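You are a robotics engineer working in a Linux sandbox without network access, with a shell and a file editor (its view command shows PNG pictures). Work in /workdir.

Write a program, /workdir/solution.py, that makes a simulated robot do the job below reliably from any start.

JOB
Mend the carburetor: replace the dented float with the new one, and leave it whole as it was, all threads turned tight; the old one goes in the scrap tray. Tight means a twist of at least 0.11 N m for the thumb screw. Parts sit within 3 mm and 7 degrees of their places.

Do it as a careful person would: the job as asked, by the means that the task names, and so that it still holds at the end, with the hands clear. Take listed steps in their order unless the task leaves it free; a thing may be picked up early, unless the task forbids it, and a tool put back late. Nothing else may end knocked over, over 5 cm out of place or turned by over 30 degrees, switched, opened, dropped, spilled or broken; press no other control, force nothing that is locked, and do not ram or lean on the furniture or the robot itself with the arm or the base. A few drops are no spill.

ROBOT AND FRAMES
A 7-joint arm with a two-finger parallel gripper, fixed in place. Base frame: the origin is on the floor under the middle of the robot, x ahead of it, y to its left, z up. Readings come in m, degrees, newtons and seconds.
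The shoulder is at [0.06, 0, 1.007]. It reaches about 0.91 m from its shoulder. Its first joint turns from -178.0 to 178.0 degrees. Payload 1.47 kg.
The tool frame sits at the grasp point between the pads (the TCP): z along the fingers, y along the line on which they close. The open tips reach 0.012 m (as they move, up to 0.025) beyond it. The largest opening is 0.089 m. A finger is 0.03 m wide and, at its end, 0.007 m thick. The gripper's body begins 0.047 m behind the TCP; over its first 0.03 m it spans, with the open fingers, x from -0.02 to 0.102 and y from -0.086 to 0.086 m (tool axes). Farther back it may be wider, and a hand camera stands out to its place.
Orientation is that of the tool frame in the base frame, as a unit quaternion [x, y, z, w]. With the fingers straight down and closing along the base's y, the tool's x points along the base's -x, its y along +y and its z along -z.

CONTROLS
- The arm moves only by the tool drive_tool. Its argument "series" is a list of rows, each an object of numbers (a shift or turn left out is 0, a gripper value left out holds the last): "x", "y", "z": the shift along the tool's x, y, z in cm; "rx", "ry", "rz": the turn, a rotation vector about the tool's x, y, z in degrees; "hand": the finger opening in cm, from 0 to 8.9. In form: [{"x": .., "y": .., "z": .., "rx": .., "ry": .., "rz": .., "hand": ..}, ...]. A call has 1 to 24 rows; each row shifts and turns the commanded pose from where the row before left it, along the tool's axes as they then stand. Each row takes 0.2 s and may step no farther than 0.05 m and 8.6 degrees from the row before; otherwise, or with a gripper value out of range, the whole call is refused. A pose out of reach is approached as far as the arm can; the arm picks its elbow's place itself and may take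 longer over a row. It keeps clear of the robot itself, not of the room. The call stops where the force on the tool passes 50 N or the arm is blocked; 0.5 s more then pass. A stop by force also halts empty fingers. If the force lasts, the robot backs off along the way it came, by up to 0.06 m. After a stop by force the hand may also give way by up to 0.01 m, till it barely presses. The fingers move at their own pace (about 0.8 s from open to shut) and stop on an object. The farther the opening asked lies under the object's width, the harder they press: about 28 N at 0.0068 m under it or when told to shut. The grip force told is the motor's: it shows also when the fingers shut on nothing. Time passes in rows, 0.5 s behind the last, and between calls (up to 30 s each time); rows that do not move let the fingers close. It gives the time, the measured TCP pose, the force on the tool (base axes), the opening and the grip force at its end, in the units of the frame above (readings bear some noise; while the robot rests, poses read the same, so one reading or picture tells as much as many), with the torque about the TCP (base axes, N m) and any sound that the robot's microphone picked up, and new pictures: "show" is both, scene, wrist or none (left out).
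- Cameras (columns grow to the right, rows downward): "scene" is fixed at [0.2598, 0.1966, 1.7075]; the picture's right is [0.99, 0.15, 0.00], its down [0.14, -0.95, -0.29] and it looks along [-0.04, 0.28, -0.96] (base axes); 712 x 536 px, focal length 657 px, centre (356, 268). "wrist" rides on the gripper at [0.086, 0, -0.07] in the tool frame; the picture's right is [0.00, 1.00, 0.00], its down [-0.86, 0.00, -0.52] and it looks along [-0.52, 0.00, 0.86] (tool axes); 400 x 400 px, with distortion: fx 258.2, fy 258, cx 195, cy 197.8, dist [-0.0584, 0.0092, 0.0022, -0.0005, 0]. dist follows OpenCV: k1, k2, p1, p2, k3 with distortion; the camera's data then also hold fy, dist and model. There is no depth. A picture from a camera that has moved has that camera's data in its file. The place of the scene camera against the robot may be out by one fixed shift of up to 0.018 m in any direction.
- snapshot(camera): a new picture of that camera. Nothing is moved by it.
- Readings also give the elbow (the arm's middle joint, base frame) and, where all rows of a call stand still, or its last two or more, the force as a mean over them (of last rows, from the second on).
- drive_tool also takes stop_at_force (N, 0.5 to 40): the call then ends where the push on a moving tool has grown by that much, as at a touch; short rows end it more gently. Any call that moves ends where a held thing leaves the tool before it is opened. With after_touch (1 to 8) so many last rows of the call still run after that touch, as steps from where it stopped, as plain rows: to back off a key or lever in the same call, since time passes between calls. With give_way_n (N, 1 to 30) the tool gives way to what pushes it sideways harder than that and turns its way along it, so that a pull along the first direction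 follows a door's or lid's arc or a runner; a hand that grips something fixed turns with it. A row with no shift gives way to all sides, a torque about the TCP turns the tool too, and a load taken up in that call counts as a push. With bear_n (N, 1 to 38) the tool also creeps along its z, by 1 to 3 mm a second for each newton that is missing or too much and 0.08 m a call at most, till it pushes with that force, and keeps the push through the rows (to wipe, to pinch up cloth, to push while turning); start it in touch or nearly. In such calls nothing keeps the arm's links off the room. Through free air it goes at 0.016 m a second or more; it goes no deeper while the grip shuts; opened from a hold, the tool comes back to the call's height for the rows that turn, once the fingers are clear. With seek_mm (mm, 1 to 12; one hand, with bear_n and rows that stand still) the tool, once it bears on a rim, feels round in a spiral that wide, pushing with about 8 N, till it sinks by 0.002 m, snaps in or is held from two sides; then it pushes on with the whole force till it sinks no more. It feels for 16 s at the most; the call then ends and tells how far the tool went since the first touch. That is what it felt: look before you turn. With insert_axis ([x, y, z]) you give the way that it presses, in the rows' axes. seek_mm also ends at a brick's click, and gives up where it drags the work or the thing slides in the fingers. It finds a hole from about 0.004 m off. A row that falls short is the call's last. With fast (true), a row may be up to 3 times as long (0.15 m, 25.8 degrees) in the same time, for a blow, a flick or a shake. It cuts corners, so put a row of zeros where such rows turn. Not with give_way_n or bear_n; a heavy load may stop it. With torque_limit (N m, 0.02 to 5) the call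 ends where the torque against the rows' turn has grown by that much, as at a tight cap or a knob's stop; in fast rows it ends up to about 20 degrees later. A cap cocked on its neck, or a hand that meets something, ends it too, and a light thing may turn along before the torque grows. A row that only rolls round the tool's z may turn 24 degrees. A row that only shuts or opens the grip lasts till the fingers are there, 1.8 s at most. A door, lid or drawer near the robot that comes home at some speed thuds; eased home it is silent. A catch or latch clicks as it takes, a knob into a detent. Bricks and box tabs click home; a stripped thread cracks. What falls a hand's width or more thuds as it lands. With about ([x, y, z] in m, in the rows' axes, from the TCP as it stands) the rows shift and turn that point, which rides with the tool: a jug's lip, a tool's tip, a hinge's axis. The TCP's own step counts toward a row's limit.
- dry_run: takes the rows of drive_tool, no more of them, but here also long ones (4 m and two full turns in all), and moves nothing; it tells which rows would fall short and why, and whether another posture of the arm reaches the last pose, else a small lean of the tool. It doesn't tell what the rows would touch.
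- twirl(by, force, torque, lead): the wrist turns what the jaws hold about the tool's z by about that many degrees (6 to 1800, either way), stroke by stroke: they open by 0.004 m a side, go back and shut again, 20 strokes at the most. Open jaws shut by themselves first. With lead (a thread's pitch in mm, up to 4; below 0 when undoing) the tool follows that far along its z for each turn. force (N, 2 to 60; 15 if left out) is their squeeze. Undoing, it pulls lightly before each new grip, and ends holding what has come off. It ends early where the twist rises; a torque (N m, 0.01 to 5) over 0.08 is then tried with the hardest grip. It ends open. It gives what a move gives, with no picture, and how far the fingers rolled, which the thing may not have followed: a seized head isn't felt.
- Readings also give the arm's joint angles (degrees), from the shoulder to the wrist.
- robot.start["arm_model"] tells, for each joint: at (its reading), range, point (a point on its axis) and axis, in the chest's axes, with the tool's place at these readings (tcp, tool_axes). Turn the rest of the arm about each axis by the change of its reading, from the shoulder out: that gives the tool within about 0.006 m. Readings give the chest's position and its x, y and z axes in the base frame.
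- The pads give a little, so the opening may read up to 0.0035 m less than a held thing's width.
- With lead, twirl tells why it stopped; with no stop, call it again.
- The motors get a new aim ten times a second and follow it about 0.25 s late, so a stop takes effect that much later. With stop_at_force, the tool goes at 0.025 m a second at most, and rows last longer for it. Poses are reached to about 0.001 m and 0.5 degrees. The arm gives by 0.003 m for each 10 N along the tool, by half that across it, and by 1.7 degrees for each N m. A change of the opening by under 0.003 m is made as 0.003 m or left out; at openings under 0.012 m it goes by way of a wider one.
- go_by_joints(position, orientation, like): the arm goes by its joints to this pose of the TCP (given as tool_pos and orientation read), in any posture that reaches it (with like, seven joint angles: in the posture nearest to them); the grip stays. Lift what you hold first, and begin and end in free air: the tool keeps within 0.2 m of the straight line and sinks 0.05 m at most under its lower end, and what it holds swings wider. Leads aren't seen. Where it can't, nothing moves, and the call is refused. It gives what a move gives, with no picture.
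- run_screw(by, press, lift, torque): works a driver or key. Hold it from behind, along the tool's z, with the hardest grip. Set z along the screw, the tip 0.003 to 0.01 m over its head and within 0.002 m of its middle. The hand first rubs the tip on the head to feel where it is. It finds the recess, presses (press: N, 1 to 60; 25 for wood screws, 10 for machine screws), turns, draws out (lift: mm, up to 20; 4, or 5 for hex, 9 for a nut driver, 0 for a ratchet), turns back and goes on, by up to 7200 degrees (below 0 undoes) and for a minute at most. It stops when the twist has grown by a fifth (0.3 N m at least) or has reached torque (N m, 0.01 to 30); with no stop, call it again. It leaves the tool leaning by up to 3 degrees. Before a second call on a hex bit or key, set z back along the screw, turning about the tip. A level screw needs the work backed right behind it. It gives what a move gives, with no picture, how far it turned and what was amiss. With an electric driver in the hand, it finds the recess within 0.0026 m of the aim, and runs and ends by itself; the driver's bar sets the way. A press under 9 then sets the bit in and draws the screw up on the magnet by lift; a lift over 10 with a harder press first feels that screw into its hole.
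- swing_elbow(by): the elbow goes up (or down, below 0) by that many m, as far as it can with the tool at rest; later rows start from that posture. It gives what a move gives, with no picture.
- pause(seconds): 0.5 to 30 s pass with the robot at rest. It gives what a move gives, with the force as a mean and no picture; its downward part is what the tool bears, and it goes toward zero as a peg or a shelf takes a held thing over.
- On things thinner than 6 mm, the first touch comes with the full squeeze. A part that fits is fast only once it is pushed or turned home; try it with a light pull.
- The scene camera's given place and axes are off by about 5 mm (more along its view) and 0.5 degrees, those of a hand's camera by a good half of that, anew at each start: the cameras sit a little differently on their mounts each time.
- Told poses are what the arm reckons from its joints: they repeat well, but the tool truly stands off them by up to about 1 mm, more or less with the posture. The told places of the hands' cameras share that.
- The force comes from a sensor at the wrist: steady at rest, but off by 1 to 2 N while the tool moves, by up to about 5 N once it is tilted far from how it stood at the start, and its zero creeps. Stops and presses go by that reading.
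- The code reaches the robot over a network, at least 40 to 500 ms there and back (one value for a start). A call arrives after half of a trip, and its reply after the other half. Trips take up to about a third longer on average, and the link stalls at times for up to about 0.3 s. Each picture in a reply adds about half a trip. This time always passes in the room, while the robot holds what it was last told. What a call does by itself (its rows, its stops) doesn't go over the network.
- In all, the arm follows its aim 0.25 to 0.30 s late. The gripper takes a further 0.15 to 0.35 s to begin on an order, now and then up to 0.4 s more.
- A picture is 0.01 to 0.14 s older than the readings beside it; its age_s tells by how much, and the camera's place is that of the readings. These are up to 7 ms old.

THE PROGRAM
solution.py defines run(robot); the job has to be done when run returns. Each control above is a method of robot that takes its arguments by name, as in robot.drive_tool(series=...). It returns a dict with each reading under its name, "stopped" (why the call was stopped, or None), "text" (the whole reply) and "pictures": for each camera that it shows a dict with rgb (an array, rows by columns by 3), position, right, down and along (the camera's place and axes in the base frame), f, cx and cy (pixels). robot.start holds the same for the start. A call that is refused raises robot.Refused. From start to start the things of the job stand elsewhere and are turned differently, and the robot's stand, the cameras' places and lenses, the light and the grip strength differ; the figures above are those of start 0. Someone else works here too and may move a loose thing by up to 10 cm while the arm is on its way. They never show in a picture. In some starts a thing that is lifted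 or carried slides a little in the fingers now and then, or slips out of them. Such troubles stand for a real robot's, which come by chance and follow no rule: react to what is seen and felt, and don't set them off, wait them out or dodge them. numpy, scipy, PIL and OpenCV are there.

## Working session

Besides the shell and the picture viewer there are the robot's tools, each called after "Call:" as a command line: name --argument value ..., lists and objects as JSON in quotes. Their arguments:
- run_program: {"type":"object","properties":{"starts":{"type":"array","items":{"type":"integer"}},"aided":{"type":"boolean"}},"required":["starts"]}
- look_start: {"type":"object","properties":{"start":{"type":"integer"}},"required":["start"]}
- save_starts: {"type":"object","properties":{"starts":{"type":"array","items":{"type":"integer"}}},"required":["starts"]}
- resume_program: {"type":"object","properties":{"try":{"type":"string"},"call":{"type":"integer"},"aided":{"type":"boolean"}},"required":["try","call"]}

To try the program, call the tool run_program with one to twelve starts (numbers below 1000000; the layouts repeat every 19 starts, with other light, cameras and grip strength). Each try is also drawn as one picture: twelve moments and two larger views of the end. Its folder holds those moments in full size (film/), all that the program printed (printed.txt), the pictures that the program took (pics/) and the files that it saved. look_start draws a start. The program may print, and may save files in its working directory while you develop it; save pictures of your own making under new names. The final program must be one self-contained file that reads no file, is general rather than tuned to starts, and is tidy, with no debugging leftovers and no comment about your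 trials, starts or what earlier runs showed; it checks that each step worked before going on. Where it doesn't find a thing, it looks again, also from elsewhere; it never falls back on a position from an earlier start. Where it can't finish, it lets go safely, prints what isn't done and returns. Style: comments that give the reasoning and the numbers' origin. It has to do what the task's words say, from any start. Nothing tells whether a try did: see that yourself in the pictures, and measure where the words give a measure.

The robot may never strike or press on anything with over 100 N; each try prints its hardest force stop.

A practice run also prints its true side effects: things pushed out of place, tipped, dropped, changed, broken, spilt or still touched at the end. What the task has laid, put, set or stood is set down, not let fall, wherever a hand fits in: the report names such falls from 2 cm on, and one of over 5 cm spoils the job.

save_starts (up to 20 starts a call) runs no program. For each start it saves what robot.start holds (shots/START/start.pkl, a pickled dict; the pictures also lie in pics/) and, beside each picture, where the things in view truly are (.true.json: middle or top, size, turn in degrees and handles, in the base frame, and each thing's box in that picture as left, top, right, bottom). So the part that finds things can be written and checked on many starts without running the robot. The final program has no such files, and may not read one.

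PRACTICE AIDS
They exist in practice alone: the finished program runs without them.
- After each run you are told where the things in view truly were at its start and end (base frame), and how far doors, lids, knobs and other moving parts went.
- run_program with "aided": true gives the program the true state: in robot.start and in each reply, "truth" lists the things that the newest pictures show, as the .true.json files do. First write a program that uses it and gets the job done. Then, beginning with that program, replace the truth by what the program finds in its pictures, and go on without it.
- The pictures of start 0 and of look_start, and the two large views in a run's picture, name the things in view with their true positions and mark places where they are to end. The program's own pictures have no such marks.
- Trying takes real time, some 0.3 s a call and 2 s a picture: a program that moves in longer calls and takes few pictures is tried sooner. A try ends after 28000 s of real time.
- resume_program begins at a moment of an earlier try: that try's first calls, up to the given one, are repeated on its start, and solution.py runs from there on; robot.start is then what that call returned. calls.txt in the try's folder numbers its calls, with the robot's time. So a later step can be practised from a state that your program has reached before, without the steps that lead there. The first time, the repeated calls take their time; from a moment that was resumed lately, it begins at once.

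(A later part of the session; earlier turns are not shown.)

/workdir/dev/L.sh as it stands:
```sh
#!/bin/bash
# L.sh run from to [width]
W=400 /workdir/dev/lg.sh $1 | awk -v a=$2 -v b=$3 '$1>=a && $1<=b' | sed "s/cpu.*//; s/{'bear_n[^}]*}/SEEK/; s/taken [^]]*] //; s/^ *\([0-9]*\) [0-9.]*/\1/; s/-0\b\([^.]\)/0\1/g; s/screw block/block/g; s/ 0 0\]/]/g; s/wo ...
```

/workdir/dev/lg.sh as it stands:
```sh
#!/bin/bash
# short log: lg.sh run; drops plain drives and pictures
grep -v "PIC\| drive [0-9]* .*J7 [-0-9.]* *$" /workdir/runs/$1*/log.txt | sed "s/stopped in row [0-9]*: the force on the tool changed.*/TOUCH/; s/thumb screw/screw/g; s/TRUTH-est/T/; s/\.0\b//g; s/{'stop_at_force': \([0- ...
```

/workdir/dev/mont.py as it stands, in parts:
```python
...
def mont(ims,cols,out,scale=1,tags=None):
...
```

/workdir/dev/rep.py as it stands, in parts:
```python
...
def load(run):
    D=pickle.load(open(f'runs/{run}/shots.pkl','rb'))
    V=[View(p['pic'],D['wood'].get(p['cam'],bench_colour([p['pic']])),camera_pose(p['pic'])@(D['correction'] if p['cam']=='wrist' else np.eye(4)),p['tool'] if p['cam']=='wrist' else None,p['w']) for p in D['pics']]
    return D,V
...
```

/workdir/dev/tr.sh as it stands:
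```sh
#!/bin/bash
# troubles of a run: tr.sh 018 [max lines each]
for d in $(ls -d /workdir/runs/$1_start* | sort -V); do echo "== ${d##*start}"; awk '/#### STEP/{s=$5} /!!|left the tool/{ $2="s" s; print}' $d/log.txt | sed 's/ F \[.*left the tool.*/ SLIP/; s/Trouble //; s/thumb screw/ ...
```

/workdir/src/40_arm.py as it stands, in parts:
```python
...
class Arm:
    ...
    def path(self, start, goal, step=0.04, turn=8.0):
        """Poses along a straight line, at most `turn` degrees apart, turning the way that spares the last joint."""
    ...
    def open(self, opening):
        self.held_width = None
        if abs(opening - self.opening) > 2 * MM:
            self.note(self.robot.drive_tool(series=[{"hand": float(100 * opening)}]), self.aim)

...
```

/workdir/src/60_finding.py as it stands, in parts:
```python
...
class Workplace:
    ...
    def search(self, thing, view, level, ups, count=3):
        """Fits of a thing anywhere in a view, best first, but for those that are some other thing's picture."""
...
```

Call:
run_program --starts '[38,39,40,41,42,43,44,45,46,47,48,49]' --aided true

```text
start 38: the program ran to its end; ended at 1822 s after 582 calls; force stops 0; side effects: none; picture: runs/021_start38/film.png
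truly, at the start (base frame, m): new float middle [0.473, 0.334, 0.73], turned 129.0 degrees; air horn middle [0.344, 0.457, 0.854], turned -45.0 degrees; thumb screw middle [0.28, 0.464, 0.843], turned -45.0 degrees; thumb screw middle [0.351, 0.393, 0.843], turned -45.0 degrees; scrap top [0.251, 0.643, 0.724], turned -64.0 degrees; coil lead middle [0.648, 0.189, 0.816]; lead boot middle [0.54, 0.123, 0.729], turned -46.0 degrees; lead boot middle [0.687, 0.136, 0.865], turned -45.0 degrees; lead boot middle [0.562, 0.052, 0.729], turned 45.0 degrees; lead boot middle [0.609, 0.098, 0.729], turned 45.0 degrees
truly, at the end (base frame, m): air horn middle [0.344, 0.457, 0.854], turned -45.0 degrees; thumb screw middle [0.28, 0.464, 0.843], turned -174.0 degrees; thumb screw middle [0.351, 0.393, 0.843], turned 153.0 degrees; dented float middle [0.254, 0.654, 0.734], turned -18.0 degrees; scrap top [0.251, 0.643, 0.724], turned -64.0 degrees; scrap tray middle [0.251, 0.643, 0.734], turned -64.0 degrees; leaflet middle [0.572, 0.662, 0.853], turned -54.0 degrees; screw block middle [0.529, 0.403, 0.729], turned -47.0 degrees

start 39: the program ran to its end; ended at 1195 s after 506 calls; force stops 0; side effects: pressed on wallx+ with the arm or base; picture: runs/021_start39/film.png
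truly, at the start (base frame, m): new float middle [0.496, -0.225, 0.73], turned 178.0 degrees; air horn middle [0.466, -0.07, 0.854], turned -90.0 degrees; thumb screw middle [0.426, -0.02, 0.843], turned -90.0 degrees; thumb screw middle [0.426, -0.12, 0.843], turned -90.0 degrees; scrap top [0.563, 0.122, 0.724], turned -90.0 degrees; scrap tray middle [0.563, 0.122, 0.734], turned -90.0 degrees
truly, at the end (base frame, m): new float middle [0.439, -0.071, 0.816], turned -90.0 degrees; bowl baffle middle [0.336, 0.069, 0.731], turned -90.0 degrees; air horn middle [0.365, -0.321, 0.739], turned -90.0 degrees; thumb screw middle [0.558, -0.221, 0.74], turned -164.0 degrees; thumb screw middle [0.559, -0.265, 0.74], turned -179.0 degrees; dented float middle [0.57, 0.125, 0.734], turned -58.0 degrees; scrap top [0.563, 0.122, 0.724], turned -90.0 degrees; scrap tray middle [0.563, 0.122, 0.734], turned -90.0 degrees; screw block middle [0.559, -0.243, 0.729], turned -90.0 degrees; leaflet middle [0.765, -0.072, 0.853], turned -87.0 degrees
Stopped: stopped in row 2: the arm was blocked (upper arm on something outside); the commanded pose is now the measured one. Not done: put the baffle back; put the air horn back; tighten the first screw; tighten the second screw; see that the dented float is still in the tray.
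While withdrawing: stopped in row 2: the arm was blocked (upper arm on something outside); the commanded pose is now the measured one.
While withdrawing: stopped in row 2: the arm was blocked (upper arm on something outside); the commanded pose is now the measured one.
While withdrawing: stopped in row 2: the arm was blocked (upper arm on something outside); the commanded pose is now the measured one.

start 40: the program ran to its end; ended at 2770 s after 1008 calls; force stops 0; side effects: none; picture: runs/021_start40/film.png
truly, at the start (base frame, m): new float middle [0.285, 0.305, 0.73], turned 0.0 degrees; air horn middle [0.308, 0.421, 0.854], turned -45.0 degrees; thumb screw middle [0.245, 0.429, 0.843], turned -45.0 degrees; thumb screw middle [0.315, 0.358, 0.843], turned -45.0 degrees; scrap top [0.125, 0.586, 0.724], turned -21.0 degrees; scrap tray middle [0.125, 0.586, 0.734], turned -21.0 degrees
truly, at the end (base frame, m): air horn middle [0.308, 0.421, 0.854], turned -45.0 degrees; thumb screw middle [0.475, 0.515, 0.73], turned 42.0 degrees; thumb screw middle [0.315, 0.358, 0.843], turned 83.0 degrees; dented float middle [0.128, 0.594, 0.734], turned -12.0 degrees; scrap top [0.125, 0.586, 0.724], turned -21.0 degrees; screw block middle [0.495, 0.368, 0.729], turned -45.0 degrees; leaflet middle [0.477, 0.687, 0.853], turned -53.0 degrees; coil lead middle [0.612, 0.154, 0.816]
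Stopped: there is no way to take the thumb screw. Not done: tighten the second screw; see that the dented float is still in the tray.

start 41: the program ran to its end; ended at 3361 s after 1427 calls; force stops 0; side effects: none; picture: runs/021_start41/film.png
truly, at the start (base frame, m): new float middle [0.521, 0.211, 0.73], turned 131.0 degrees; air horn middle [0.379, 0.351, 0.854], turned -45.0 degrees; thumb screw middle [0.315, 0.358, 0.843], turned -45.0 degrees; thumb screw middle [0.386, 0.287, 0.843], turned -45.0 degrees; scrap top [0.293, 0.523, 0.724], turned -36.0 degrees; coil lead middle [0.683, 0.083, 0.816]; lead boot middle [0.723, 0.03, 0.865], turned -45.0 degrees; lead boot middle [0.575, 0.016, 0.729], turned -46.0 degrees
truly, at the end (base frame, m): new float middle [0.36, 0.331, 0.816], turned -45.0 degrees; bowl baffle middle [0.185, 0.413, 0.727], turned -15.0 degrees; air horn middle [0.429, 0.136, 0.739], turned -45.0 degrees; thumb screw middle [0.55, 0.311, 0.74], turned -91.0 degrees; thumb screw middle [0.58, 0.28, 0.74], turned -148.0 degrees; dented float middle [0.292, 0.517, 0.734], turned 154.0 degrees; scrap tray middle [0.293, 0.523, 0.734], turned -36.0 degrees; screw block middle [0.565, 0.296, 0.729], turned -46.0 degrees; leaflet middle [0.572, 0.596, 0.853], turned -39.0 degrees
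Stopped: the baffle does not stay in place. Not done: put the baffle back; put the air horn back; tighten the first screw; tighten the second screw; see that the dented float is still in the tray.

start 42: the program ran to its end; ended at 1377 s after 671 calls; force stops 3, the hardest at 63 N; side effects: pressed on wallx+ with the arm or base; picture: runs/021_start42/film.png
truly, at the start (base frame, m): new float middle [0.395, -0.26, 0.73], turned 132.0 degrees; air horn middle [0.466, -0.07, 0.854], turned -90.0 degrees; thumb screw middle [0.426, -0.02, 0.843], turned -90.0 degrees; thumb screw middle [0.426, -0.12, 0.843], turned -90.0 degrees; scrap top [0.454, 0.178, 0.724], turned -71.0 degrees; screw block middle [0.56, -0.24, 0.729], turned -90.0 degrees; coil lead middle [0.492, -0.474, 0.816]; leaflet middle [0.743, -0.167, 0.853], turned -96.0 degrees; lead boot middle [0.482, -0.54, 0.865], turned -90.0 degrees; lead boot middle [0.368, -0.445, 0.729], turned -91.0 degrees
truly, at the end (base frame, m): new float middle [0.439, -0.072, 0.816], turned -90.0 degrees; bowl baffle middle [0.442, -0.071, 0.84], turned -90.0 degrees; air horn middle [0.326, 0.11, 0.739], turned -90.0 degrees; thumb screw middle [0.56, -0.219, 0.74], turned -179.0 degrees; thumb screw middle [0.56, -0.264, 0.74], turned -166.0 degrees; dented float middle [0.449, 0.198, 0.734], turned 26.0 degrees; scrap top [0.45, 0.194, 0.724], turned -74.0 degrees; scrap tray middle [0.45, 0.194, 0.734], turned -74.0 degrees; screw block middle [0.56, -0.241, 0.729], turned -90.0 degrees
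Stopped: stopped in row 1: the arm was blocked (forearm on something outside); the commanded pose is now the measured one. Not done: put the air horn back; tighten the first screw; tighten the second screw; see that the dented float is still in the tray.

start 43: the program ran to its end; ended at 2474 s after 1171 calls; force stops 0; side effects: none; picture: runs/021_start43/film.png
truly, at the start (base frame, m): new float middle [0.489, -0.075, 0.73], turned 178.0 degrees; air horn middle [0.466, 0.08, 0.854], turned -90.0 degrees; thumb screw middle [0.426, 0.13, 0.843], turned -90.0 degrees; thumb screw middle [0.426, 0.03, 0.843], turned -90.0 degrees; scrap top [0.551, 0.251, 0.724], turned -95.0 degrees; scrap tray middle [0.551, 0.251, 0.734], turned -95.0 degrees
truly, at the end (base frame, m): new float middle [0.44, 0.08, 0.816], turned -90.0 degrees; bowl baffle middle [0.384, -0.1, 0.727], turned -89.0 degrees; air horn middle [0.456, 0.222, 0.746], turned -64.0 degrees; thumb screw middle [0.561, -0.067, 0.74], turned 150.0 degrees; thumb screw middle [0.561, -0.111, 0.74], turned 163.0 degrees; screw block middle [0.561, -0.089, 0.729], turned -91.0 degrees; lead boot middle [0.368, -0.295, 0.729], turned -91.0 degrees; coil lead middle [0.492, -0.324, 0.816]; lead boot middle [0.334, -0.361, 0.729], turned 0.0 degrees
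Stopped: the baffle does not stay in place. Not done: put the baffle back; put the air horn back; tighten the first screw; tighten the second screw; see that the dented float is still in the tray.

start 44: the program ran to its end; ended at 398 s after 147 calls; force stops 0; side effects: none; picture: runs/021_start44/film.png
truly, at the start (base frame, m): new float middle [0.384, 0.205, 0.73], turned -34.0 degrees; air horn middle [0.344, 0.386, 0.854], turned -45.0 degrees; thumb screw middle [0.28, 0.393, 0.843], turned -45.0 degrees; thumb screw middle [0.351, 0.322, 0.843], turned -45.0 degrees; scrap top [0.287, 0.611, 0.724], turned -54.0 degrees; leaflet middle [0.611, 0.493, 0.853], turned -34.0 degrees; scrap tray middle [0.287, 0.611, 0.734], turned -54.0 degrees; screw block middle [0.53, 0.332, 0.729], turned -45.0 degrees
truly, at the end (base frame, m): new float middle [0.373, 0.168, 0.73], turned 18.0 degrees; air horn middle [0.344, 0.386, 0.854], turned -45.0 degrees; thumb screw middle [0.28, 0.393, 0.843], turned -45.0 degrees; thumb screw middle [0.803, 0.198, 0.73], turned -2.0 degrees; scrap top [0.287, 0.611, 0.724], turned -54.0 degrees; screw block middle [0.53, 0.332, 0.729], turned -45.0 degrees; leaflet middle [0.611, 0.493, 0.853], turned -34.0 degrees; scrap tray middle [0.287, 0.611, 0.734], turned -54.0 degrees; coil lead middle [0.648, 0.118, 0.816]
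Stopped: the thumb screw was not found. Not done: take out the first screw; take out the second screw; lift off the air horn; lift out the baffle; put the dented float in the tray; fit the new float; put the baffle back; put the air horn back; tighten the first screw; tighten the second screw; see that the dented float is still in the tray.

start 45: the program ran to its end; ended at 1438 s after 486 calls; force stops 0; side effects: none; picture: runs/021_start45/film.png
truly, at the start (base frame, m): new float middle [0.513, 0.247, 0.73], turned -120.0 degrees; air horn middle [0.379, 0.351, 0.854], turned -45.0 degrees; thumb screw middle [0.315, 0.358, 0.843], turned -45.0 degrees; thumb screw middle [0.386, 0.287, 0.843], turned -45.0 degrees; scrap top [0.217, 0.471, 0.724], turned -25.0 degrees; screw block middle [0.566, 0.297, 0.729], turned -45.0 degrees; scrap tray middle [0.217, 0.471, 0.734], turned -25.0 degrees; leaflet middle [0.525, 0.645, 0.853], turned -33.0 degrees
truly, at the end (base frame, m): air horn middle [0.379, 0.351, 0.854], turned -45.0 degrees; thumb screw middle [0.386, 0.287, 0.843], turned -141.0 degrees; dented float middle [0.22, 0.48, 0.734], turned -9.0 degrees; scrap top [0.217, 0.471, 0.724], turned -25.0 degrees; scrap tray middle [0.217, 0.471, 0.734], turned -25.0 degrees; leaflet middle [0.525, 0.645, 0.853], turned -33.0 degrees; screw block middle [0.569, 0.298, 0.729], turned -44.0 degrees

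start 46: the program ran to its end; ended at 1666 s after 540 calls; force stops 0; side effects: none; picture: runs/021_start46/film.png
truly, at the start (base frame, m): new float middle [0.572, 0.157, 0.73], turned 93.0 degrees; air horn middle [0.616, 0.28, 0.854], turned -90.0 degrees; thumb screw middle [0.576, 0.33, 0.843], turned -90.0 degrees; thumb screw middle [0.576, 0.23, 0.843], turned -90.0 degrees; scrap top [0.487, 0.259, 0.724], turned -7.0 degrees
truly, at the end (base frame, m): air horn middle [0.616, 0.28, 0.854], turned -90.0 degrees; thumb screw middle [0.576, 0.33, 0.843], turned 179.0 degrees; thumb screw middle [0.576, 0.23, 0.843], turned -155.0 degrees; dented float middle [0.481, 0.261, 0.734], turned 82.0 degrees; scrap top [0.487, 0.259, 0.724], turned -7.0 degrees; scrap tray middle [0.487, 0.259, 0.734], turned -7.0 degrees; screw block middle [0.71, 0.109, 0.729], turned -90.0 degrees; lead boot middle [0.518, -0.095, 0.729], turned -91.0 degrees; coil lead middle [0.642, -0.124, 0.816]

start 47: the program ran to its end; ended at 605 s after 156 calls; force stops 0; side effects: none; picture: runs/021_start47/film.png
truly, at the start (base frame, m): new float middle [0.429, 0.137, 0.73], turned -133.0 degrees; air horn middle [0.466, 0.03, 0.854], turned -90.0 degrees; thumb screw middle [0.426, 0.08, 0.843], turned -90.0 degrees; thumb screw middle [0.426, -0.02, 0.843], turned -90.0 degrees; scrap top [0.573, 0.219, 0.724], turned -115.0 degrees
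truly, at the end (base frame, m): new float middle [0.429, 0.137, 0.73], turned -133.0 degrees; air horn middle [0.466, 0.03, 0.854], turned -90.0 degrees; thumb screw middle [0.487, 0.015, 0.864], turned 0.0 degrees; thumb screw middle [0.56, -0.161, 0.74], turned 166.0 degrees; scrap top [0.573, 0.219, 0.724], turned -115.0 degrees; screw block middle [0.56, -0.14, 0.729], turned -90.0 degrees; lead boot middle [0.368, -0.345, 0.729], turned -91.0 degrees; scrap tray middle [0.573, 0.219, 0.734], turned -115.0 degrees; coil lead middle [0.492, -0.374, 0.816]
Stopped: the thumb screw was not found. Not done: take out the second screw; lift off the air horn; lift out the baffle; put the dented float in the tray; fit the new float; put the baffle back; put the air horn back; tighten the first screw; tighten the second screw; see that the dented float is still in the tray.

start 48: the program ran to its end; ended at 2385 s after 630 calls; force stops 0; side effects: none; picture: runs/021_start48/film.png
truly, at the start (base frame, m): new float middle [0.464, 0.067, 0.73], turned 44.0 degrees; air horn middle [0.466, 0.23, 0.854], turned -90.0 degrees; thumb screw middle [0.426, 0.28, 0.843], turned -90.0 degrees; thumb screw middle [0.426, 0.18, 0.843], turned -90.0 degrees; scrap top [0.506, 0.454, 0.724], turned -95.0 degrees; scrap tray middle [0.506, 0.454, 0.734], turned -95.0 degrees
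truly, at the end (base frame, m): new float middle [0.439, 0.226, 0.816], turned -90.0 degrees; bowl baffle middle [0.351, 0.004, 0.731], turned -90.0 degrees; air horn middle [0.357, 0.47, 0.739], turned -90.0 degrees; thumb screw middle [0.562, 0.08, 0.74], turned 165.0 degrees; thumb screw middle [0.563, 0.037, 0.74], turned -180.0 degrees; dented float middle [0.515, 0.458, 0.734], turned -64.0 degrees; scrap top [0.506, 0.454, 0.724], turned -95.0 degrees; screw block middle [0.562, 0.059, 0.729], turned -90.0 degrees; scrap tray middle [0.506, 0.454, 0.734], turned -95.0 degrees; leaflet middle [0.745, 0.367, 0.853], turned -83.0 degrees; coil lead middle [0.492, -0.174, 0.816]; lead boot middle [0.368, -0.145, 0.729], turned -91.0 degrees
Stopped: there is no way to take the new float. Not done: fit the new float; put the baffle back; put the air horn back; tighten the first screw; tighten the second screw; see that the dented float is still in the tray.

start 49: the program ran to its end; ended at 4569 s after 2910 calls; force stops 0; side effects: none; picture: runs/021_start49/film.png
truly, at the start (base frame, m): new float middle [0.052, 0.579, 0.73], turned 100.0 degrees; air horn middle [0.238, 0.563, 0.854], turned -45.0 degrees; thumb screw middle [0.174, 0.57, 0.843], turned -45.0 degrees; thumb screw middle [0.245, 0.499, 0.843], turned -45.0 degrees; scrap top [0.109, 0.679, 0.724], turned -33.0 degrees
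truly, at the end (base frame, m): air horn middle [0.355, 0.422, 0.737], turned 124.0 degrees; thumb screw middle [0.411, 0.526, 0.74], turned -165.0 degrees; thumb screw middle [0.441, 0.495, 0.74], turned -150.0 degrees; screw block middle [0.425, 0.51, 0.729], turned -46.0 degrees; lead boot middle [0.515, 0.298, 0.73], turned -100.0 degrees; lead boot middle [0.581, 0.242, 0.865], turned -63.0 degrees; coil lead middle [0.613, 0.282, 0.823]; lead boot middle [0.503, 0.204, 0.729], turned 45.0 degrees; lead boot middle [0.518, 0.142, 0.729], turned 45.0 degrees; leaflet middle [0.415, 0.817, 0.853], turned -40.0 degrees
Stopped: the fingers did not close on the air horn. Not done: lift off the air horn; lift out the baffle; put the dented float in the tray; fit the new float; put the baffle back; put the air horn back; tighten the first screw; tighten the second screw; see that the dented float is still in the tray.
```

```bash
cd /workdir && sed -i 's/awk .\/#### STEP\/{s=\$5} \/!!|left the tool\//awk '"'"'\/#### STEP\/{s=$5} \/!!|left the tool|INJECT\//' dev/tr.sh && dev/tr.sh 021 9 | cut -c1-110
```

```text
== 38
  243 s6 !! pick new float the new float is not where it was 
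  262 s6 INJECT drop new float 0.054530294289866554 
  317 s7 drive 4 [117.4 -134.3 37.0 | 90.4 0.1 -179.9] SLIP 
  432 s10 INJECT drop screw 0.30174368226283915 
  502 s10 !! put Seat the arm cannot put the screw down like that x3
== 39
  48 s1 INJECT drop screw 0.17549198718154618 
  110 s1 !! put Seat Cramped there is no room to put the screw down x2
  400 s7 !! pick baffle the hand met something beside the baffle 
  410 s7 !! locate baffle stopped in row 16: the arm was blocked; the commanded pose is now the measured one 
  413 s7 !! locate baffle stopped in row 2: the arm was blocked (forearm on something outside); the commanded 
  416 s7 !! locate baffle stopped in row 2: the arm was blocked; the commanded pose is now the measured one x8
  446 s7 !! locate baffle stopped in row 2: the arm was blocked (upper arm on something outside); the commande
== 40
  205 s5 INJECT drop dented float 0.17740995594995046 
  227 s5 !! pick dented float the fingers did not close on the dented float 
  258 s5 !! put Bin Stuck the dented float does not go down into its place x2
  520 s10 INJECT drop screw 0.18791304005717624 
  544 s10 !! plan screw Thread OutOfReach there is no way to take the screw x31
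== 41
  119 s3 INJECT drop air horn 0.3108402316261072 
  123 s3 drive 8 [-121.0 -19.7 57.1 | -180.0 -0.2 -179.9] SLIP 
  394 s5 !! put Bin the arm cannot put the dented float down like that x9
  407 s5 !! put Bin Cramped there is no room to put the dented float down 
  470 s5 !! check dented float Bin OutOfReach the arm cannot bring the camera there 
  993 s7 !! bring baffle Seat the baffle does not stay in place x2
== 42
  208 s5 INJECT drop dented float 0.38039010877124274 
  233 s5 !! put Bin the scrap tray is not where it was 
  311 s5 !! locate scrap tray stopped in row 5: the force on the tool passed its limit at 63 N (the readings a
  388 s5 !! locate scrap tray stopped in row 5: the force on the tool passed its limit at 58 N (the readings a
  447 s5 !! locate scrap tray stopped in row 3: the force on the tool passed its limit at 51 N (the readings a
  504 s6 !! pick new float the new float is not where it was 
  576 s8 !! pick air horn stopped in row 3: the arm was blocked; the commanded pose is now the measured one 
  579 s8 !! pick air horn stopped in row 3: the arm was blocked (forearm on something outside); the commanded 
  582 s8 !! pick air horn stopped in row 2: the arm was blocked; the commanded pose is now the measured one 
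== 43
  124 s3 INJECT drop air horn 0.6600708704079181 
  165 s4 INJECT drop baffle 0.9173228810491988 
  233 s6 !! pick new float the new float is not where it was 
  733 s7 !! bring baffle Seat the baffle does not stay in place x2
== 44
  55 s1 INJECT drop screw 0.1459419226414994 
  95 s1 !! locate screw Lost the screw was not found x2
== 45
  119 s3 INJECT drop air horn 0.6999202100858856 
  301 s7 INJECT drop baffle 0.14449801657351652 
  337 s7 !! put Seat OutOfReach the arm fell short 
== 46
  313 s7 INJECT drop baffle 0.17242036907695196 
  366 s7 drive 12 {'stop_at_force': 5} [245.0 -29.1 -57.2 | 92.7 -0.3 179.8] SLIP 
  416 s8 INJECT drop air horn 0.28092686520691673 
== 47
  84 s2 INJECT drop screw 0.5217156923934054 
  127 s2 !! locate screw Lost the screw was not found x2
== 48
  268 s6 !! plan new float Seat OutOfReach there is no way to take the new float x31
== 49
  120 s3 INJECT drop air horn 0.5487803448559355 
  261 s3 !! pick air horn the fingers did not close on the air horn x31
```

```bash
cd /workdir && sed -i 's/; s\/would fall short: row \[0-9, \]\*\/\/"/; s\/would fall short: row [0-9, ]*\/\/; s\/the commanded pose.*\/\/; s\/stopped in row [0-9]*: \/\/"/' dev/L.sh; dev/L.sh 021_start39 385 416 200 | grep -v "search"; grep "^ *40[0-9] \|^ *41[0-3] " runs/021_start39/log.txt | grep drive | cut -c1-150;  dev/L.sh 021_start42 570 580 200 | grep -v search; grep "^ *57[0-6] " runs/021_start42/log.txt | grep drive | cut -c1-150
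```

```text
392 = refine new float [0.4 -34.4 -19.2 | 0.4] sup 0.58 seen 1.00 col 0.92 T [0. 1.7 1. ] yaw 0 tilt 0 
392 #### STEP 7 put the baffle back
392 > bring baffle Seat
393 = plan baffle Seat grip [0 0 18.1 | 90 0 180] cost 0+1+1 tool [-139.3 -130.3 -84.9 | 89.8 0 -180] to [0.1 -23.8 24.7 | 90 0 180] open 0.034 -> Seat 
393 > pick baffle
398 = confirm baffle True [-139.3 -130.3 -103 | -0.2] d [-0.5 -0. 0. ] 0.4 sup 0.85 seen 1.00 col 0.64 T [-0. 1. 1.8] yaw 0 tilt 0
400 drive 12 f5 [-140.1 -130.6 -84.6 | 90 0 -180] F [-0.7, 1.2, 5.7] w 0.0337 J7 -40.7 TOUCH
400 !! pick baffle Trouble the hand met something beside the baffle
400 > recover 
401 > locate baffle
402 dry (row 1: the arm would meet the robot's body; short by 0.059 m and 21 degrees; another posture of the arm reaches the last po
410 drive 19 [-128.4 -123.6 30.5 | 68 -5.1 -179.6] F [1.2, 0.4, 0.3] w 0.0337 J7 -21.2 the arm was blocked; 
410 !! locate baffle Trouble the arm was blocked; 
410 > recover 
410 > locate baffle
411 dry (row 1: the arm would meet the robot's body; short by 0.016 m and 21 degrees; another posture of the arm reaches the last po
413 drive 6 [-128.3 -123.3 29.5 | 70 -4.9 -179.6] F [1, 0.6, -0.1] w 0.0337 J7 -23.4 the arm was blocked (forearm on something outside); 
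413 !! locate baffle Trouble the arm was blocked (forearm on something outside); 
413 > recover 
413 > locate baffle
414 dry (row 1: the arm would meet the robot's body; short by 0.015 m and 20 degrees; another posture of the arm reaches the last po
416 drive 5 [-129 -121.8 28.7 | 73 -4.4 -179.4] F [0.8, 0.6, 0.1] w 0.0337 J7 -26.6 the arm was blocked; 
416 !! locate baffle Trouble the arm was blocked; 
416 > recover 
416 > locate baffle
 400 1117.3     drive 12 {'stop_at_force': 5} [-140.1 -130.6 -84.6 | 90.0 0.0 -180.0] F [-0.7, 1.2, 5.7] w 0.0337 J7 -40.7 stopped in row 12: the forc
 401 1120.1     drive 10 {'stop_at_force': 14} [-139.8 -129.9 -45.2 | 90.0 0.0 -180.0] F [0.9, 0.5, -0.1] w 0.0337 J7 -39.7  
 404 1122.2     drive 3  [-147.6 -94.9 27.1 | 104.1 -0.0 -179.8] F [0.8, 0.6, 0.1] w 0.0337 J7 -52.6  
 407 1130.2     drive 11  [-163.8 -130.3 29.7 | 179.0 -4.9 -179.9] F [1.0, 0.4, 0.0] w 0.0337 J7 -127.1  
 410 1135.5     drive 19  [-128.4 -123.6 30.5 | 68.0 -5.1 -179.6] F [1.2, 0.4, 0.3] w 0.0337 J7 -21.2 stopped in row 16: the arm was blocked; the comm
 413 1137.4     drive 6  [-128.3 -123.3 29.5 | 70.0 -4.9 -179.6] F [1.0, 0.6, -0.1] w 0.0337 J7 -23.4 stopped in row 2: the arm was blocked (forearm o
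571 = refine baffle [0.6 -24 6.4 | 0] sup 0.84 seen 0.98 col 0.84 T [-0.8 -0. 0.4] yaw 0 tilt 0 
571 #### STEP 8 put the air horn back
571 > bring air horn Seat
572 = plan air horn Seat grip [0 31 39.6 | 180 0 180] cost 0+4+5 tool [-180.6 -108.6 -75.4 | -179.7 0 180] to [0.1 31.1 39.4 | 180 0 180] open 0.06 -> Seat 
572 > pick air horn
576 drive 4 [-179.9 -108.7 51 | 179.9 -0.1 -179.4] F [-0.5, 0.3, 0.6] w 0.06 J7 -122.7 the arm was blocked; 
576 !! pick air horn Trouble the arm was blocked; 
576 > recover 
577 = plan air horn Seat grip [0 31 39.6 | 180 0 180] cost 0+4+5 tool [-180.6 -108.6 -75.4 | -179.7 0 180] to [0.1 31.1 39.4 | 180 0 180] open 0.06 -> Seat 
577 > pick air horn
579 drive 3 [-179.8 -110.5 31.3 | 179.8 -0.4 -179.1] F [-0.4, 0.5, 0.5] w 0.06 J7 -122.8 the arm was blocked (forearm on something outside); 
579 !! pick air horn Trouble the arm was blocked (forearm on something outside); 
579 > recover 
580 = plan air horn Seat grip [0 31 39.6 | 180 0 180] cost 0+4+5 tool [-180.6 -108.6 -75.4 | -179.7 0 180] to [0.1 31.1 39.4 | 180 0 180] open 0.06 -> Seat 
580 > pick air horn
 570 1325.5     drive 10  [20.2 -19.1 110.8 | 14.4 -0.1 179.9] F [-0.1, 0.4, 0.3] w 0.0339 J7 26.9  
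 573 1328.3     drive 1  [20.0 -19.2 110.7 | 14.4 -0.1 179.9] F [-0.6, 0.5, 0.5] w 0.06 J7 26.8  
 575 1333.9     drive 21  [-181.4 -108.5 110.4 | -179.7 0.2 -179.8] F [-0.4, 0.4, 0.5] w 0.06 J7 -122.3  
 576 1335.2     drive 4  [-179.9 -108.7 51.0 | 179.9 -0.1 -179.4] F [-0.5, 0.3, 0.6] w 0.06 J7 -122.7 stopped in row 3: the arm was blocked; the comma
```

View /workdir/runs/021_start39/film.png

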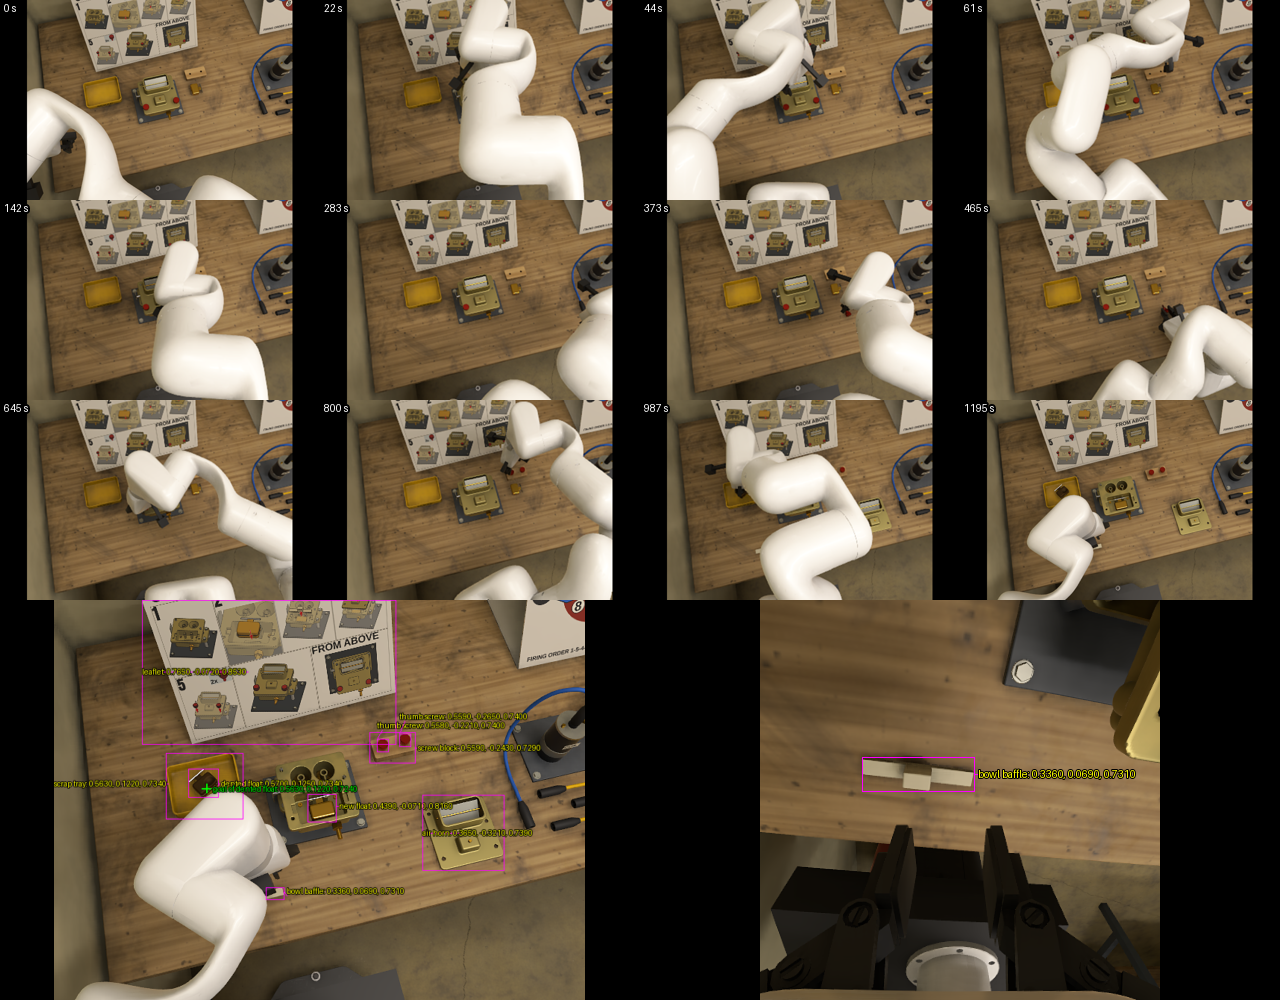

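```bash
cd /workdir && dev/L.sh 021_start48 240 282 190 | grep -v "search\|dry" | tail -22; echo; dev/L.sh 021_start43 165 215 190 | grep -v "search\|dry"; dev/L.sh 021_start43 290 390 190 | grep -v "search\|dry\|recognise"
```

```text
241 = confirm new float True [167.9 2.3 -104.7 | 134.1] d [-0.2 0.1 -0. ] 0.2 sup 0.93 seen 1.00 col 0.97 T [-0.6 -0.7 -0.4] yaw 134 tilt 0
244 = confirm new float True [167.8 2.3 -104.7 | 134] d [-0. -0.2 -0. ] 0.6 sup 0.77 seen 1.00 col 0.98 T [-0.6 -0.6 -0.4] yaw 134 tilt 0
246 > put Seat
251 = regard [-2.7 0 18.8 | 90 0 180] (0.59 [ 0.1 -0.1 2.4] 0) (0.64 [-0. -0.1 2.4] -0.7) T [-0.4 1.3 2.8] yaw 0 tilt 0 
253 = regard [-2.5 0 18.6 | 90 0 180] (0.64 [0.4 1. 2.2] 0) (0.70 [-0.1 0.9 2.4] -4.3) T [-0.2 1.3 2.3] yaw 0 tilt 0 
255 drive 16 f3 [-0.5 -31.5 3.5 | 89.7 -0.2 -180] F [-0.7, 0, 0] w 0.0421 J7 31.2 TOUCH
256 = regard [-2.9 0 18.8 | 90 0 180] (0.42 [-0.1 0.8 2.3] 0) (0.57 [-0. 0.8 2.6] -4.4) T [0.1 1.8 2.9] yaw 0 tilt 0 
257 drive 2 SEEK [3.1 -33 -2.4 | 89.9 0 -180] F [2.2, 1.3, 7.2] w 0.0421 J7 30.5 {'the tool went since the first touch': [-0.0007, -0.0033, -0.0001]}
257 = lower Seat True gap -1.7 target [0 -33.6 -19.5 | 0.1] 
259 > check new float Seat
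268 = refine new float [4.1 -34.1 -19.5 | -0.1] sup 0.70 seen 1.00 col 0.92 T [-0.7 -0.4 0.4] yaw 0 tilt 0 
268 !! plan new float Seat OutOfReach there is no way to take the new float
268 > recover 
271 go_by 0 [0.3 -0.1 270.3 | 119.1 -0.1 -179.9] F [-0.2, 0.2, 0.2] w 0.0468 J7 0.4 
271 > locate new float
280 = refine new float [4 -33.6 -16.7 | 0.3] sup 0.72 seen 1.00 col 0.92 T [-0.6 -0.9 -2.4] yaw 0 tilt 0 
280 = recognise new float [4 -33.6 -16.7 | 0.3] 0.72 
280 !! plan new float Seat OutOfReach there is no way to take the new float
280 > recover 

165 INJECT drop baffle 0.9173228810491988
166 drive 6 [120.2 -115.1 41.6 | 90 -0.5 -179.9] F [-0.4, -0.6, 0.2] w 0.034 J7 17.6 {'heard': 'thud'}
167 !! put Parking Trouble it slipped out of the fingers
167 > recover 
167 > locate baffle
176 = refine baffle [99 -126.1 -108 | -2.1 0 90] sup 0.98 seen 0.87 col 0.92 T [ 0.5 0.4 -0.1] yaw -2 tilt 90 
176 = recognise baffle [99 -126.1 -108 | -2.1 0 90] 0.98 
176 #### STEP 5 put the dented float in the tray
185 = refit carburetor body True [0.5 0.3 0.3 | 0.1] sup 0.90 seen 0.84 col 0.67 
185 = refit dented float True [0.7 -33.5 -18.9 | 0.1] sup 0.75 seen 0.86 col 0.75 T [ 0.2 -0.3 -0.2] yaw 0 tilt 0 
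185 > bring dented float Bin
186 = plan dented float Bin grip [0 7 15.9 | 90 0 180] cost 10+9+9 tool [0.7 -26.5 -3 | 90.1 0 180] to [-176.1 154.7 -84.8 | -126.5 0 -180] open 0.047 -> Bin 
186 > pick dented float
190 = confirm dented float True [0.7 -33.5 -18.9 | 0.1] d [-0. -0.2 0. ] 0.6 sup 0.79 seen 0.77 col 0.67 T [ 0.3 -0.2 -0.2] yaw 0 tilt 0
193 = confirm dented float True [0.7 -33.7 -18.9 | 0.3] d [-0.3 0.2 0. ] 2.1 sup 0.89 seen 0.49 col 0.22 T [ 0.5 -0.3 -0.2] yaw 0 tilt 0
196 > put Bin
201 = regard [-7.3 0 16.5 | 90 0 -180] (0.64 [-0.4 1.2 0.1] 0) (0.92 [-0.1 1.3 0.1] 2.4) T [-0.4 -0.5 -0.2] yaw 145 tilt 0 
201 = confirm scrap tray True [-172 160.3 -115 | 173.2] d [-1.1 -2.6 0. ] 0 sup 0.66 seen 0.68 col 0.99 T [ 3.1 -0.7 -0.1] yaw -7 tilt 0
203 = regard [-7.5 0 25.6 | 90 0 -162.1] (0.65 [-0.3 0.8 -0.1] 0) (0.87 [-0.2 0. 9.1] 17.9) T [-0.7 -1.1 7.9] yaw 145 tilt 0 
203 = confirm scrap tray True [-172.5 159 -115 | 173.2] d [-0.2 -1.4 -0. ] 0.1 sup 0.78 seen 0.72 col 0.90 T [ 3.2 0. -0.1] yaw -7 tilt 0
205 = lower Bin True gap -4 target [-172.6 158.3 -100.7 | 145] 
207 > check dented float Bin
290 > locate baffle
299 = refine baffle [179.4 -85.4 -108 | -1.7 0 90] sup 0.78 seen 0.99 col 0.93 T [ 0.2 0.4 -0.1] yaw -2 tilt 90 
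300 = plan baffle Seat grip [0 20.1 9 | -90 90 0] cost 26.3+1+1 tool [179.2 -94.4 -87.9 | 88.3 0 180] to [244.7 -9 -87.9 | 88.3 0 180] open 0.034 -> Anywhere 
300 > pick baffle
303 = confirm baffle True [179.4 -85.4 -108 | -1.7 0 90] d [ 0.3 0.5 -0. ] 0.2 sup 0.98 seen 1.00 col 0.50 T [ 0.1 0.1 -0.1] yaw -2 tilt 90
306 = confirm baffle True [179.6 -85.1 -108 | -1.8 0 90] d [ 0. 0.2 -0. ] 0.1 sup 0.93 seen 1.00 col 0.22 T [ 0. 0. -0.1] yaw -2 tilt 90
308 > put Anywhere
311 = regard [9 0 20.3 | 90 0 -90] (1.00 [-0.1 -0.3 1.5] 0) (0.99 [-0.1 -0.3 1.4] -0.8) T [-0.6 -0.2 -0.9] yaw -1 tilt 88 
313 = regard [9 0 20.3 | 90 0 -90] (0.99 [-0. -0.4 1.5] 0) (0.99 [-0. -0.4 1.5] 0.2) T [-0.4 -0.2 -0.4] yaw -1 tilt 88 
315 drive 9 f3 [179.9 -93.6 -86.6 | 88.4 0 179.9] F [0.3, -0.3, 0.7] w 0.0218 J7 26.2 TOUCH
315 = lower Anywhere True gap 1 target [180 -85 -107.9 | -1.5 -0.1 90] 
317 > locate baffle
326 = refine baffle [179.7 -85.1 -107.9 | -1.4 -0.1 90] sup 0.77 seen 0.99 col 0.93 T [-0. 0.1 -0.2] yaw -1 tilt 90 
327 = plan baffle Seat grip [0 20.1 9 | -90 90 0] cost 26.3+1+1 tool [179.5 -94.1 -87.8 | 88.6 0 179.9] to [244.7 -9 -87.8 | 88.6 0 179.9] open 0.034 -> Anywhere 
327 > pick baffle
330 = confirm baffle True [179.7 -85.1 -107.9 | -1.4 -0.1 90] d [ 0. 0.9 -0. ] 0 sup 0.97 seen 1.00 col 0.47 T [-0.1 -0.3 -0.2] yaw -1 tilt 90
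333 = confirm baffle True [179.7 -84.7 -107.9 | -1.4 -0.1 90] d [ 0.2 0.1 -0. ] 0 sup 0.94 seen 1.00 col 0.22 T [-0.2 -0.4 -0.2] yaw -1 tilt 90
335 > put Anywhere
338 = regard [9.5 0 20.6 | 90 0 -90] (0.99 [-0.1 -0.2 1.2] 0) (0.99 [-0.1 -0.3 1.2] 0.2) T [-0.2 0. -0.8] yaw -1 tilt 90 
340 = regard [9.5 0 20.6 | 90 0 -90] (0.97 [-0.1 -0.4 0.6] 0) (0.99 [-0.2 -0.4 1. ] 1.6) T [-0.1 -0.2 -0.7] yaw -1 tilt 90 
342 drive 9 f3 [180 -93.9 -87.3 | 88.6 -0.1 179.9] F [-0.4, -0.3, 2.3] w 0.0218 J7 21.5 TOUCH
342 = lower Anywhere True gap 0 target [180 -85 -107.9 | -1.4 -0.1 90.1] 
344 > locate baffle
353 = refine baffle [179.8 -85 -107.9 | -1.5 -0.1 90.1] sup 0.75 seen 0.99 col 0.92 T [-0.1 0. -0.2] yaw -1 tilt 90 
354 = plan baffle Seat grip [0 20.1 9 | -90 90 0] cost 26.3+1+1 tool [179.5 -94.1 -87.8 | 88.5 -0.1 179.9] to [244.7 -9 -87.8 | 88.5 -0.1 179.9] open 0.034 -> Anywhere 
354 > pick baffle
357 = confirm baffle True [179.8 -85 -107.9 | -1.5 -0.1 90.1] d [ 0.3 0.3 -0. ] 0 sup 0.98 seen 1.00 col 0.50 T [-0.3 -0.1 -0.2] yaw -1 tilt 90
360 = confirm baffle True [179.9 -84.9 -107.9 | -1.4 -0.1 90.1] d [ 0. 0.3 -0. ] 0 sup 0.95 seen 1.00 col 0.25 T [-0.3 -0.3 -0.2] yaw -1 tilt 90
363 > put Anywhere
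366 = regard [9.3 0 19.9 | 90 0 -90] (0.99 [-0.1 -0.3 1.1] 0) (0.99 [-0.1 -0.2 1.2] 0.7) T [-0.4 -0.3 -0.4] yaw -1 tilt 90 
368 = regard [9.3 0 19.9 | 90 0 -90] (0.90 [-0.1 -0.4 0.6] 0) (0.92 [-0.1 -0.4 0.9] 2) T [-0.4 -0.7 -0.5] yaw -1 tilt 90 
370 drive 9 f3 [179.2 -93.3 -87.6 | 88.4 0 179.9] F [0.3, -0.1, 0.4] w 0.0218 J7 16.1 TOUCH
370 = lower Anywhere True gap 0.4 target [180 -85 -107.9 | -1.6 -0.1 90] 
372 > locate baffle
381 = refine baffle [179.1 -84.6 -107.9 | -1.4 -0.1 90] sup 0.77 seen 0.99 col 0.92 T [ 0.5 -0.4 -0.2] yaw -1 tilt 90 
382 = plan baffle Seat grip [0 20.1 9 | -90 90 0] cost 26.3+1+1 tool [178.9 -93.6 -87.8 | 88.6 0 179.9] to [244.7 -9 -87.8 | 88.6 0 179.9] open 0.034 -> Anywhere 
382 > pick baffle
385 = confirm baffle True [179.1 -84.6 -107.9 | -1.4 -0.1 90] d [ 0. 0.6 -0. ] 0.1 sup 0.97 seen 1.00 col 0.50 T [ 0.5 -0.7 -0.2] yaw -1 tilt 90
388 = confirm baffle True [179.2 -84.3 -107.9 | -1.4 -0.1 90] d [-0. 0.2 -0. ] 0.2 sup 0.95 seen 1.00 col 0.23 T [ 0.5 -0.8 -0.2] yaw -1 tilt 90
390 > put Anywhere
```

```bash
cd /workdir && dev/L.sh 021_start42 208 312 170 | grep -v "search\|dry\|recognise"; grep "^ *3\(09\|10\|11\) " runs/021_start42/log.txt | grep drive | cut -c1-120; echo; dev/L.sh 021_start40 205 275 170 | grep -v "search\|dry\|recognise\|confirm"; dev/L.sh 021_start40 520 544 170 | grep "refine"
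```

```text
208 INJECT drop dented float 0.38039010877124274
210 !! put Bin Trouble it slipped out of the fingers
210 > recover 
210 > locate dented float
219 = refine dented float [-168.2 95.8 -104.7 | -95.4] sup 0.81 seen 0.89 col 0.59 T [-1.3 0.1 -0.5] yaw -95 tilt 0 
220 = plan dented float Bin grip [0 3 15.9 | -90 0 180] cost 0+4+1 tool [-165.2 95.6 -88.8 | 174.6 0 -180] to [-249 -11.4 -84.8 | 103.3 0 -180] open 0.054 -> Bin 
220 > pick dented float
224 = confirm dented float True [-168.2 95.8 -104.7 | -95.4] d [ 0.3 0.3 -0. ] 0 sup 0.84 seen 1.00 col 0.54 T [-1.4 -0. -0.5] yaw -95 tilt 0
227 = confirm dented float True [-168 96 -104.7 | -95.4] d [ 0.2 0.3 -0. ] 0.4 sup 0.86 seen 1.00 col 0.57 T [-1.5 -0.2 -0.5] yaw -95 tilt 0
229 > put Bin
233 = regard [2.9 0 16.7 | -90 0 180] (0.81 [0.2 0.4 0.8] 0) (0.80 [0.1 0.4 0.8] -0.2) T [-0.9 1.7 0.2] yaw -166 tilt 0 
233 = confirm scrap tray False [-249.7 -8.5 -115 | -161.4] d [-3.7 -2.2 0. ] 2.4 sup 0.34 seen 0.71 col 0.87 T [-15.4 -6.9 -0.2] yaw 16 tilt 0
233 !! put Bin Trouble the scrap tray is not where it was
233 > recover 
233 > locate scrap tray
243 = refine scrap tray [-262.4 -15.1 -115 | -163.9] sup 0.44 seen 0.77 col 0.64 T [-2.8 -0.3 -0.2] yaw 16 tilt 0 
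255 = refine scrap tray [-260.9 -15.2 -115 | -164.8] sup 0.40 seen 0.77 col 0.64 T [-4.2 -0.2 -0.2] yaw 16 tilt 0 
270 = refine scrap tray [-263.2 -15.7 -115 | -164.3] sup 0.40 seen 0.76 col 0.61 T [-1.9 0.3 -0.2] yaw 16 tilt 0 
284 = refine scrap tray [-262.8 -15.7 -115 | -163.2] sup 0.46 seen 0.76 col 0.63 T [-2.4 0.3 -0.2] yaw 16 tilt 0 
293 = refine scrap tray [-247.8 -11.2 -115 | -164] sup 0.26 seen 0.79 col 0.71 T [-17.4 -4.2 -0.2] yaw 16 tilt 0 
311 drive 10 [-329.6 -53.5 84.9 | -141.6 2.9 175.9] F [1.2, 1.3, -0.4] w 0.042 J7 -89 the force on the tool passed its limit at 63 N (the readings are from af {'stopped i
311 !! locate scrap tray Trouble the force on the tool passed its limit at 63 N (the readings are from after the stop); 
311 > recover 
311 > locate scrap tray
 309  842.6     drive 6  [-326.0 -74.4 93.7 | -125.9 3.3 -178.8] F [-0.1, 0.7, 0.5] w 0.042 J7 -102.8  
 311  844.2     drive 10  [-329.6 -53.5 84.9 | -141.6 2.9 175.9] F [1.2, 1.3, -0.4] w 0.042 J7 -89.0 stopped in row 5: t

205 INJECT drop dented float 0.17740995594995046
207 !! put Bin Trouble it slipped out of the fingers
207 > recover 
208 > locate dented float
217 = refine dented float [-15.1 -31.9 4 | 79.2 -90 18.7] sup 0.64 seen 0.88 col 0.70 T [ 14.3 6.4 -17. ] yaw 8 tilt 18 
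218 = plan dented float Bin grip [22.1 0 0 | 90 0 -90] cost 17.5+4+0 tool [-15.1 -31.9 26.1 | -172.1 0 -180] to [-245 -9.4 -68.1 | 137.1 0 -180] open 0.032 -> Bin 
218 > pick dented float
227 !! pick dented float Trouble the fingers did not close on the dented float
227 > recover 
228 > locate dented float
237 = refine dented float [-6.3 -34.8 -1.4 | -171.5 0 -180] sup 0.74 seen 1.00 col 0.70 T [ 0. 1.9 -11.6] yaw 8 tilt 18 
238 = plan dented float Bin grip [0 7 -18.9 | 90] cost 16.3+30+1 tool [-5.8 -27.7 17.5 | 98.5 0 -180] to [-250.2 -4.7 -81.8 | 137.6 0 -180] open 0.047 -> Bin 
238 > pick dented float
247 > put Bin
252 = regard [-7.5 0 28.5 | -90 0 -15.7] (0.67 [-0. -0.1 2.2] 0) (0.84 [-0.1 0.1 9.7] 15.7) T [ 0.3 -0.4 -2.4] yaw 47 tilt 3 
254 = regard [-7.4 0 18.8 | -90] (0.57 [ 0.5 -0.2 0.1] 0) (0.67 [ 0.8 -0.3 -0.2] 0.7) T [ 2.8 -2.7 -9.1] yaw 47 tilt 13 
256 drive 15 f3 [-250.2 -5.3 -69.8 | 137.4 0.2 -180] F [0.9, 0.1, 0.5] w 0.042 J7 2 TOUCH
257 = regard [-7.4 0 18.8 | -90] (0.74 [-0. 0.3 1.7] 0) (0.72 [-0. -0.2 4.7] 6.6) T [ 0.3 0.1 -9.4] yaw 47 tilt 3 
258 = lower Bin False gap 15.1 target [-244.5 -10.1 -100.7 | -132.2 0 -180] 
258 !! put Bin Stuck the dented float does not go down into its place
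258 > recover 
259 > locate scrap tray
268 = refine scrap tray [-245 -9.9 -115 | -155.4] sup 0.50 seen 0.79 col 0.61 T [-0.4 -1.8 1. ] yaw 24 tilt 0 
268 > put Bin
271 = regard [-7.5 0 28.1 | -90 0 -14.8] (0.54 [ 0. -0.2 1.7] 0) (0.70 [-0.1 -0.2 9.3] 14.8) T [ 0.4 0.2 -2.6] yaw 33 tilt 3 
273 = regard [-4.6 0 16.2 | -90] (0.63 [ 2.8 -0. -2.6] 0) (0.64 [-1.3 0.1 10.2] 13.9) T [ 3.5 -5.4 -11.2] yaw 32 tilt 12 
275 drive 17 f3 [-246.8 -6.3 -69.6 | 122.6 0.1 179.9] F [0.7, 0.4, 0.5] w 0.042 J7 16.9 TOUCH
535 = refine screw [42.1 184.1 -105.2 | 76.4 -90 -77.3] sup 0.82 seen 1.00 col 0.95 T [1.2 0.1 1.2] yaw 87 tilt 90 
544 = refine block [170 93.4 -115 | 180] sup 1.00 seen 0.83 col 1.00 T [0.9 0.2 1.1] yaw 0 tilt 0 
```

```bash
cd /workdir && python3 - <<'P'
import re,glob,numpy as np,collections
S=collections.Counter(); ex=collections.defaultdict(list)
for f in sorted(glob.glob('runs/0[12][168]_*/log.txt')):
    if '011' in f: continue
    name=None; last=None
    for l in open(f):
        m=re.search(r'> pick (.*)',l)
        if m: name=m[1].strip(); last=None
        m=re.search(r'^ *(\d+).*= regard \[([^\]]*)\] taken \[([^\]]*)\] .*TRUTH-est \[([^\]]*)\] yaw \S+ tilt (\d+)',l)
        if m:
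            a,b=[np.array(x.replace('|','').split(),float) for x in (m[2],m[3])]; e=np.array(m[4].split(),float)
            slid=np.linalg.norm(a[:3]-b[:3]); turned=np.abs((a[3:]-b[3:]+180)%360-180).max()>3
            k=(name,'turned' if turned else 'slid' if slid>.1 else 'same','ok' if np.linalg.norm(e)<3.3 else 'BAD')
            S[k]+=1
            if k[1]=='turned' or k[2]=='BAD':
                if last!=k: ex[k].append(f"{f[5:8]}_{f[14:16]}:{m[1]} d{slid:.0f} e{e.round().astype(int).tolist()} t{m[5]}".replace(', ',','))
            last=k
for k in sorted(S): print(*k,S[k],' | '.join(ex[k][:5]))
P
```

```text
(no output)
```

```bash
cd /workdir && python3 - <<'P'
import pickle,glob,numpy as np,cv2,sys
sys.path.insert(0,'dev'); from mont import mont
ims=[];lab=[]
for f in sorted(glob.glob('runs/021_*/state1.pkl'))+sorted(glob.glob('runs/018_start1[2-8]/state1.pkl'))[:6]:
    b=pickle.load(open(f,'rb'))['bench']; h=b['fixed']-b['z']
    im=np.dstack([b['bare']*160,np.clip(h*900,0,255),b['bare']*100]).astype(np.uint8)[::-1]
    im[:,90:94]=255; ims.append(cv2.resize(im,(200,200),interpolation=cv2.INTER_AREA)); lab.append(f[14:16])
mont(ims,6,'v/m.png',1,lab)
P
```

```text
(no output)
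```

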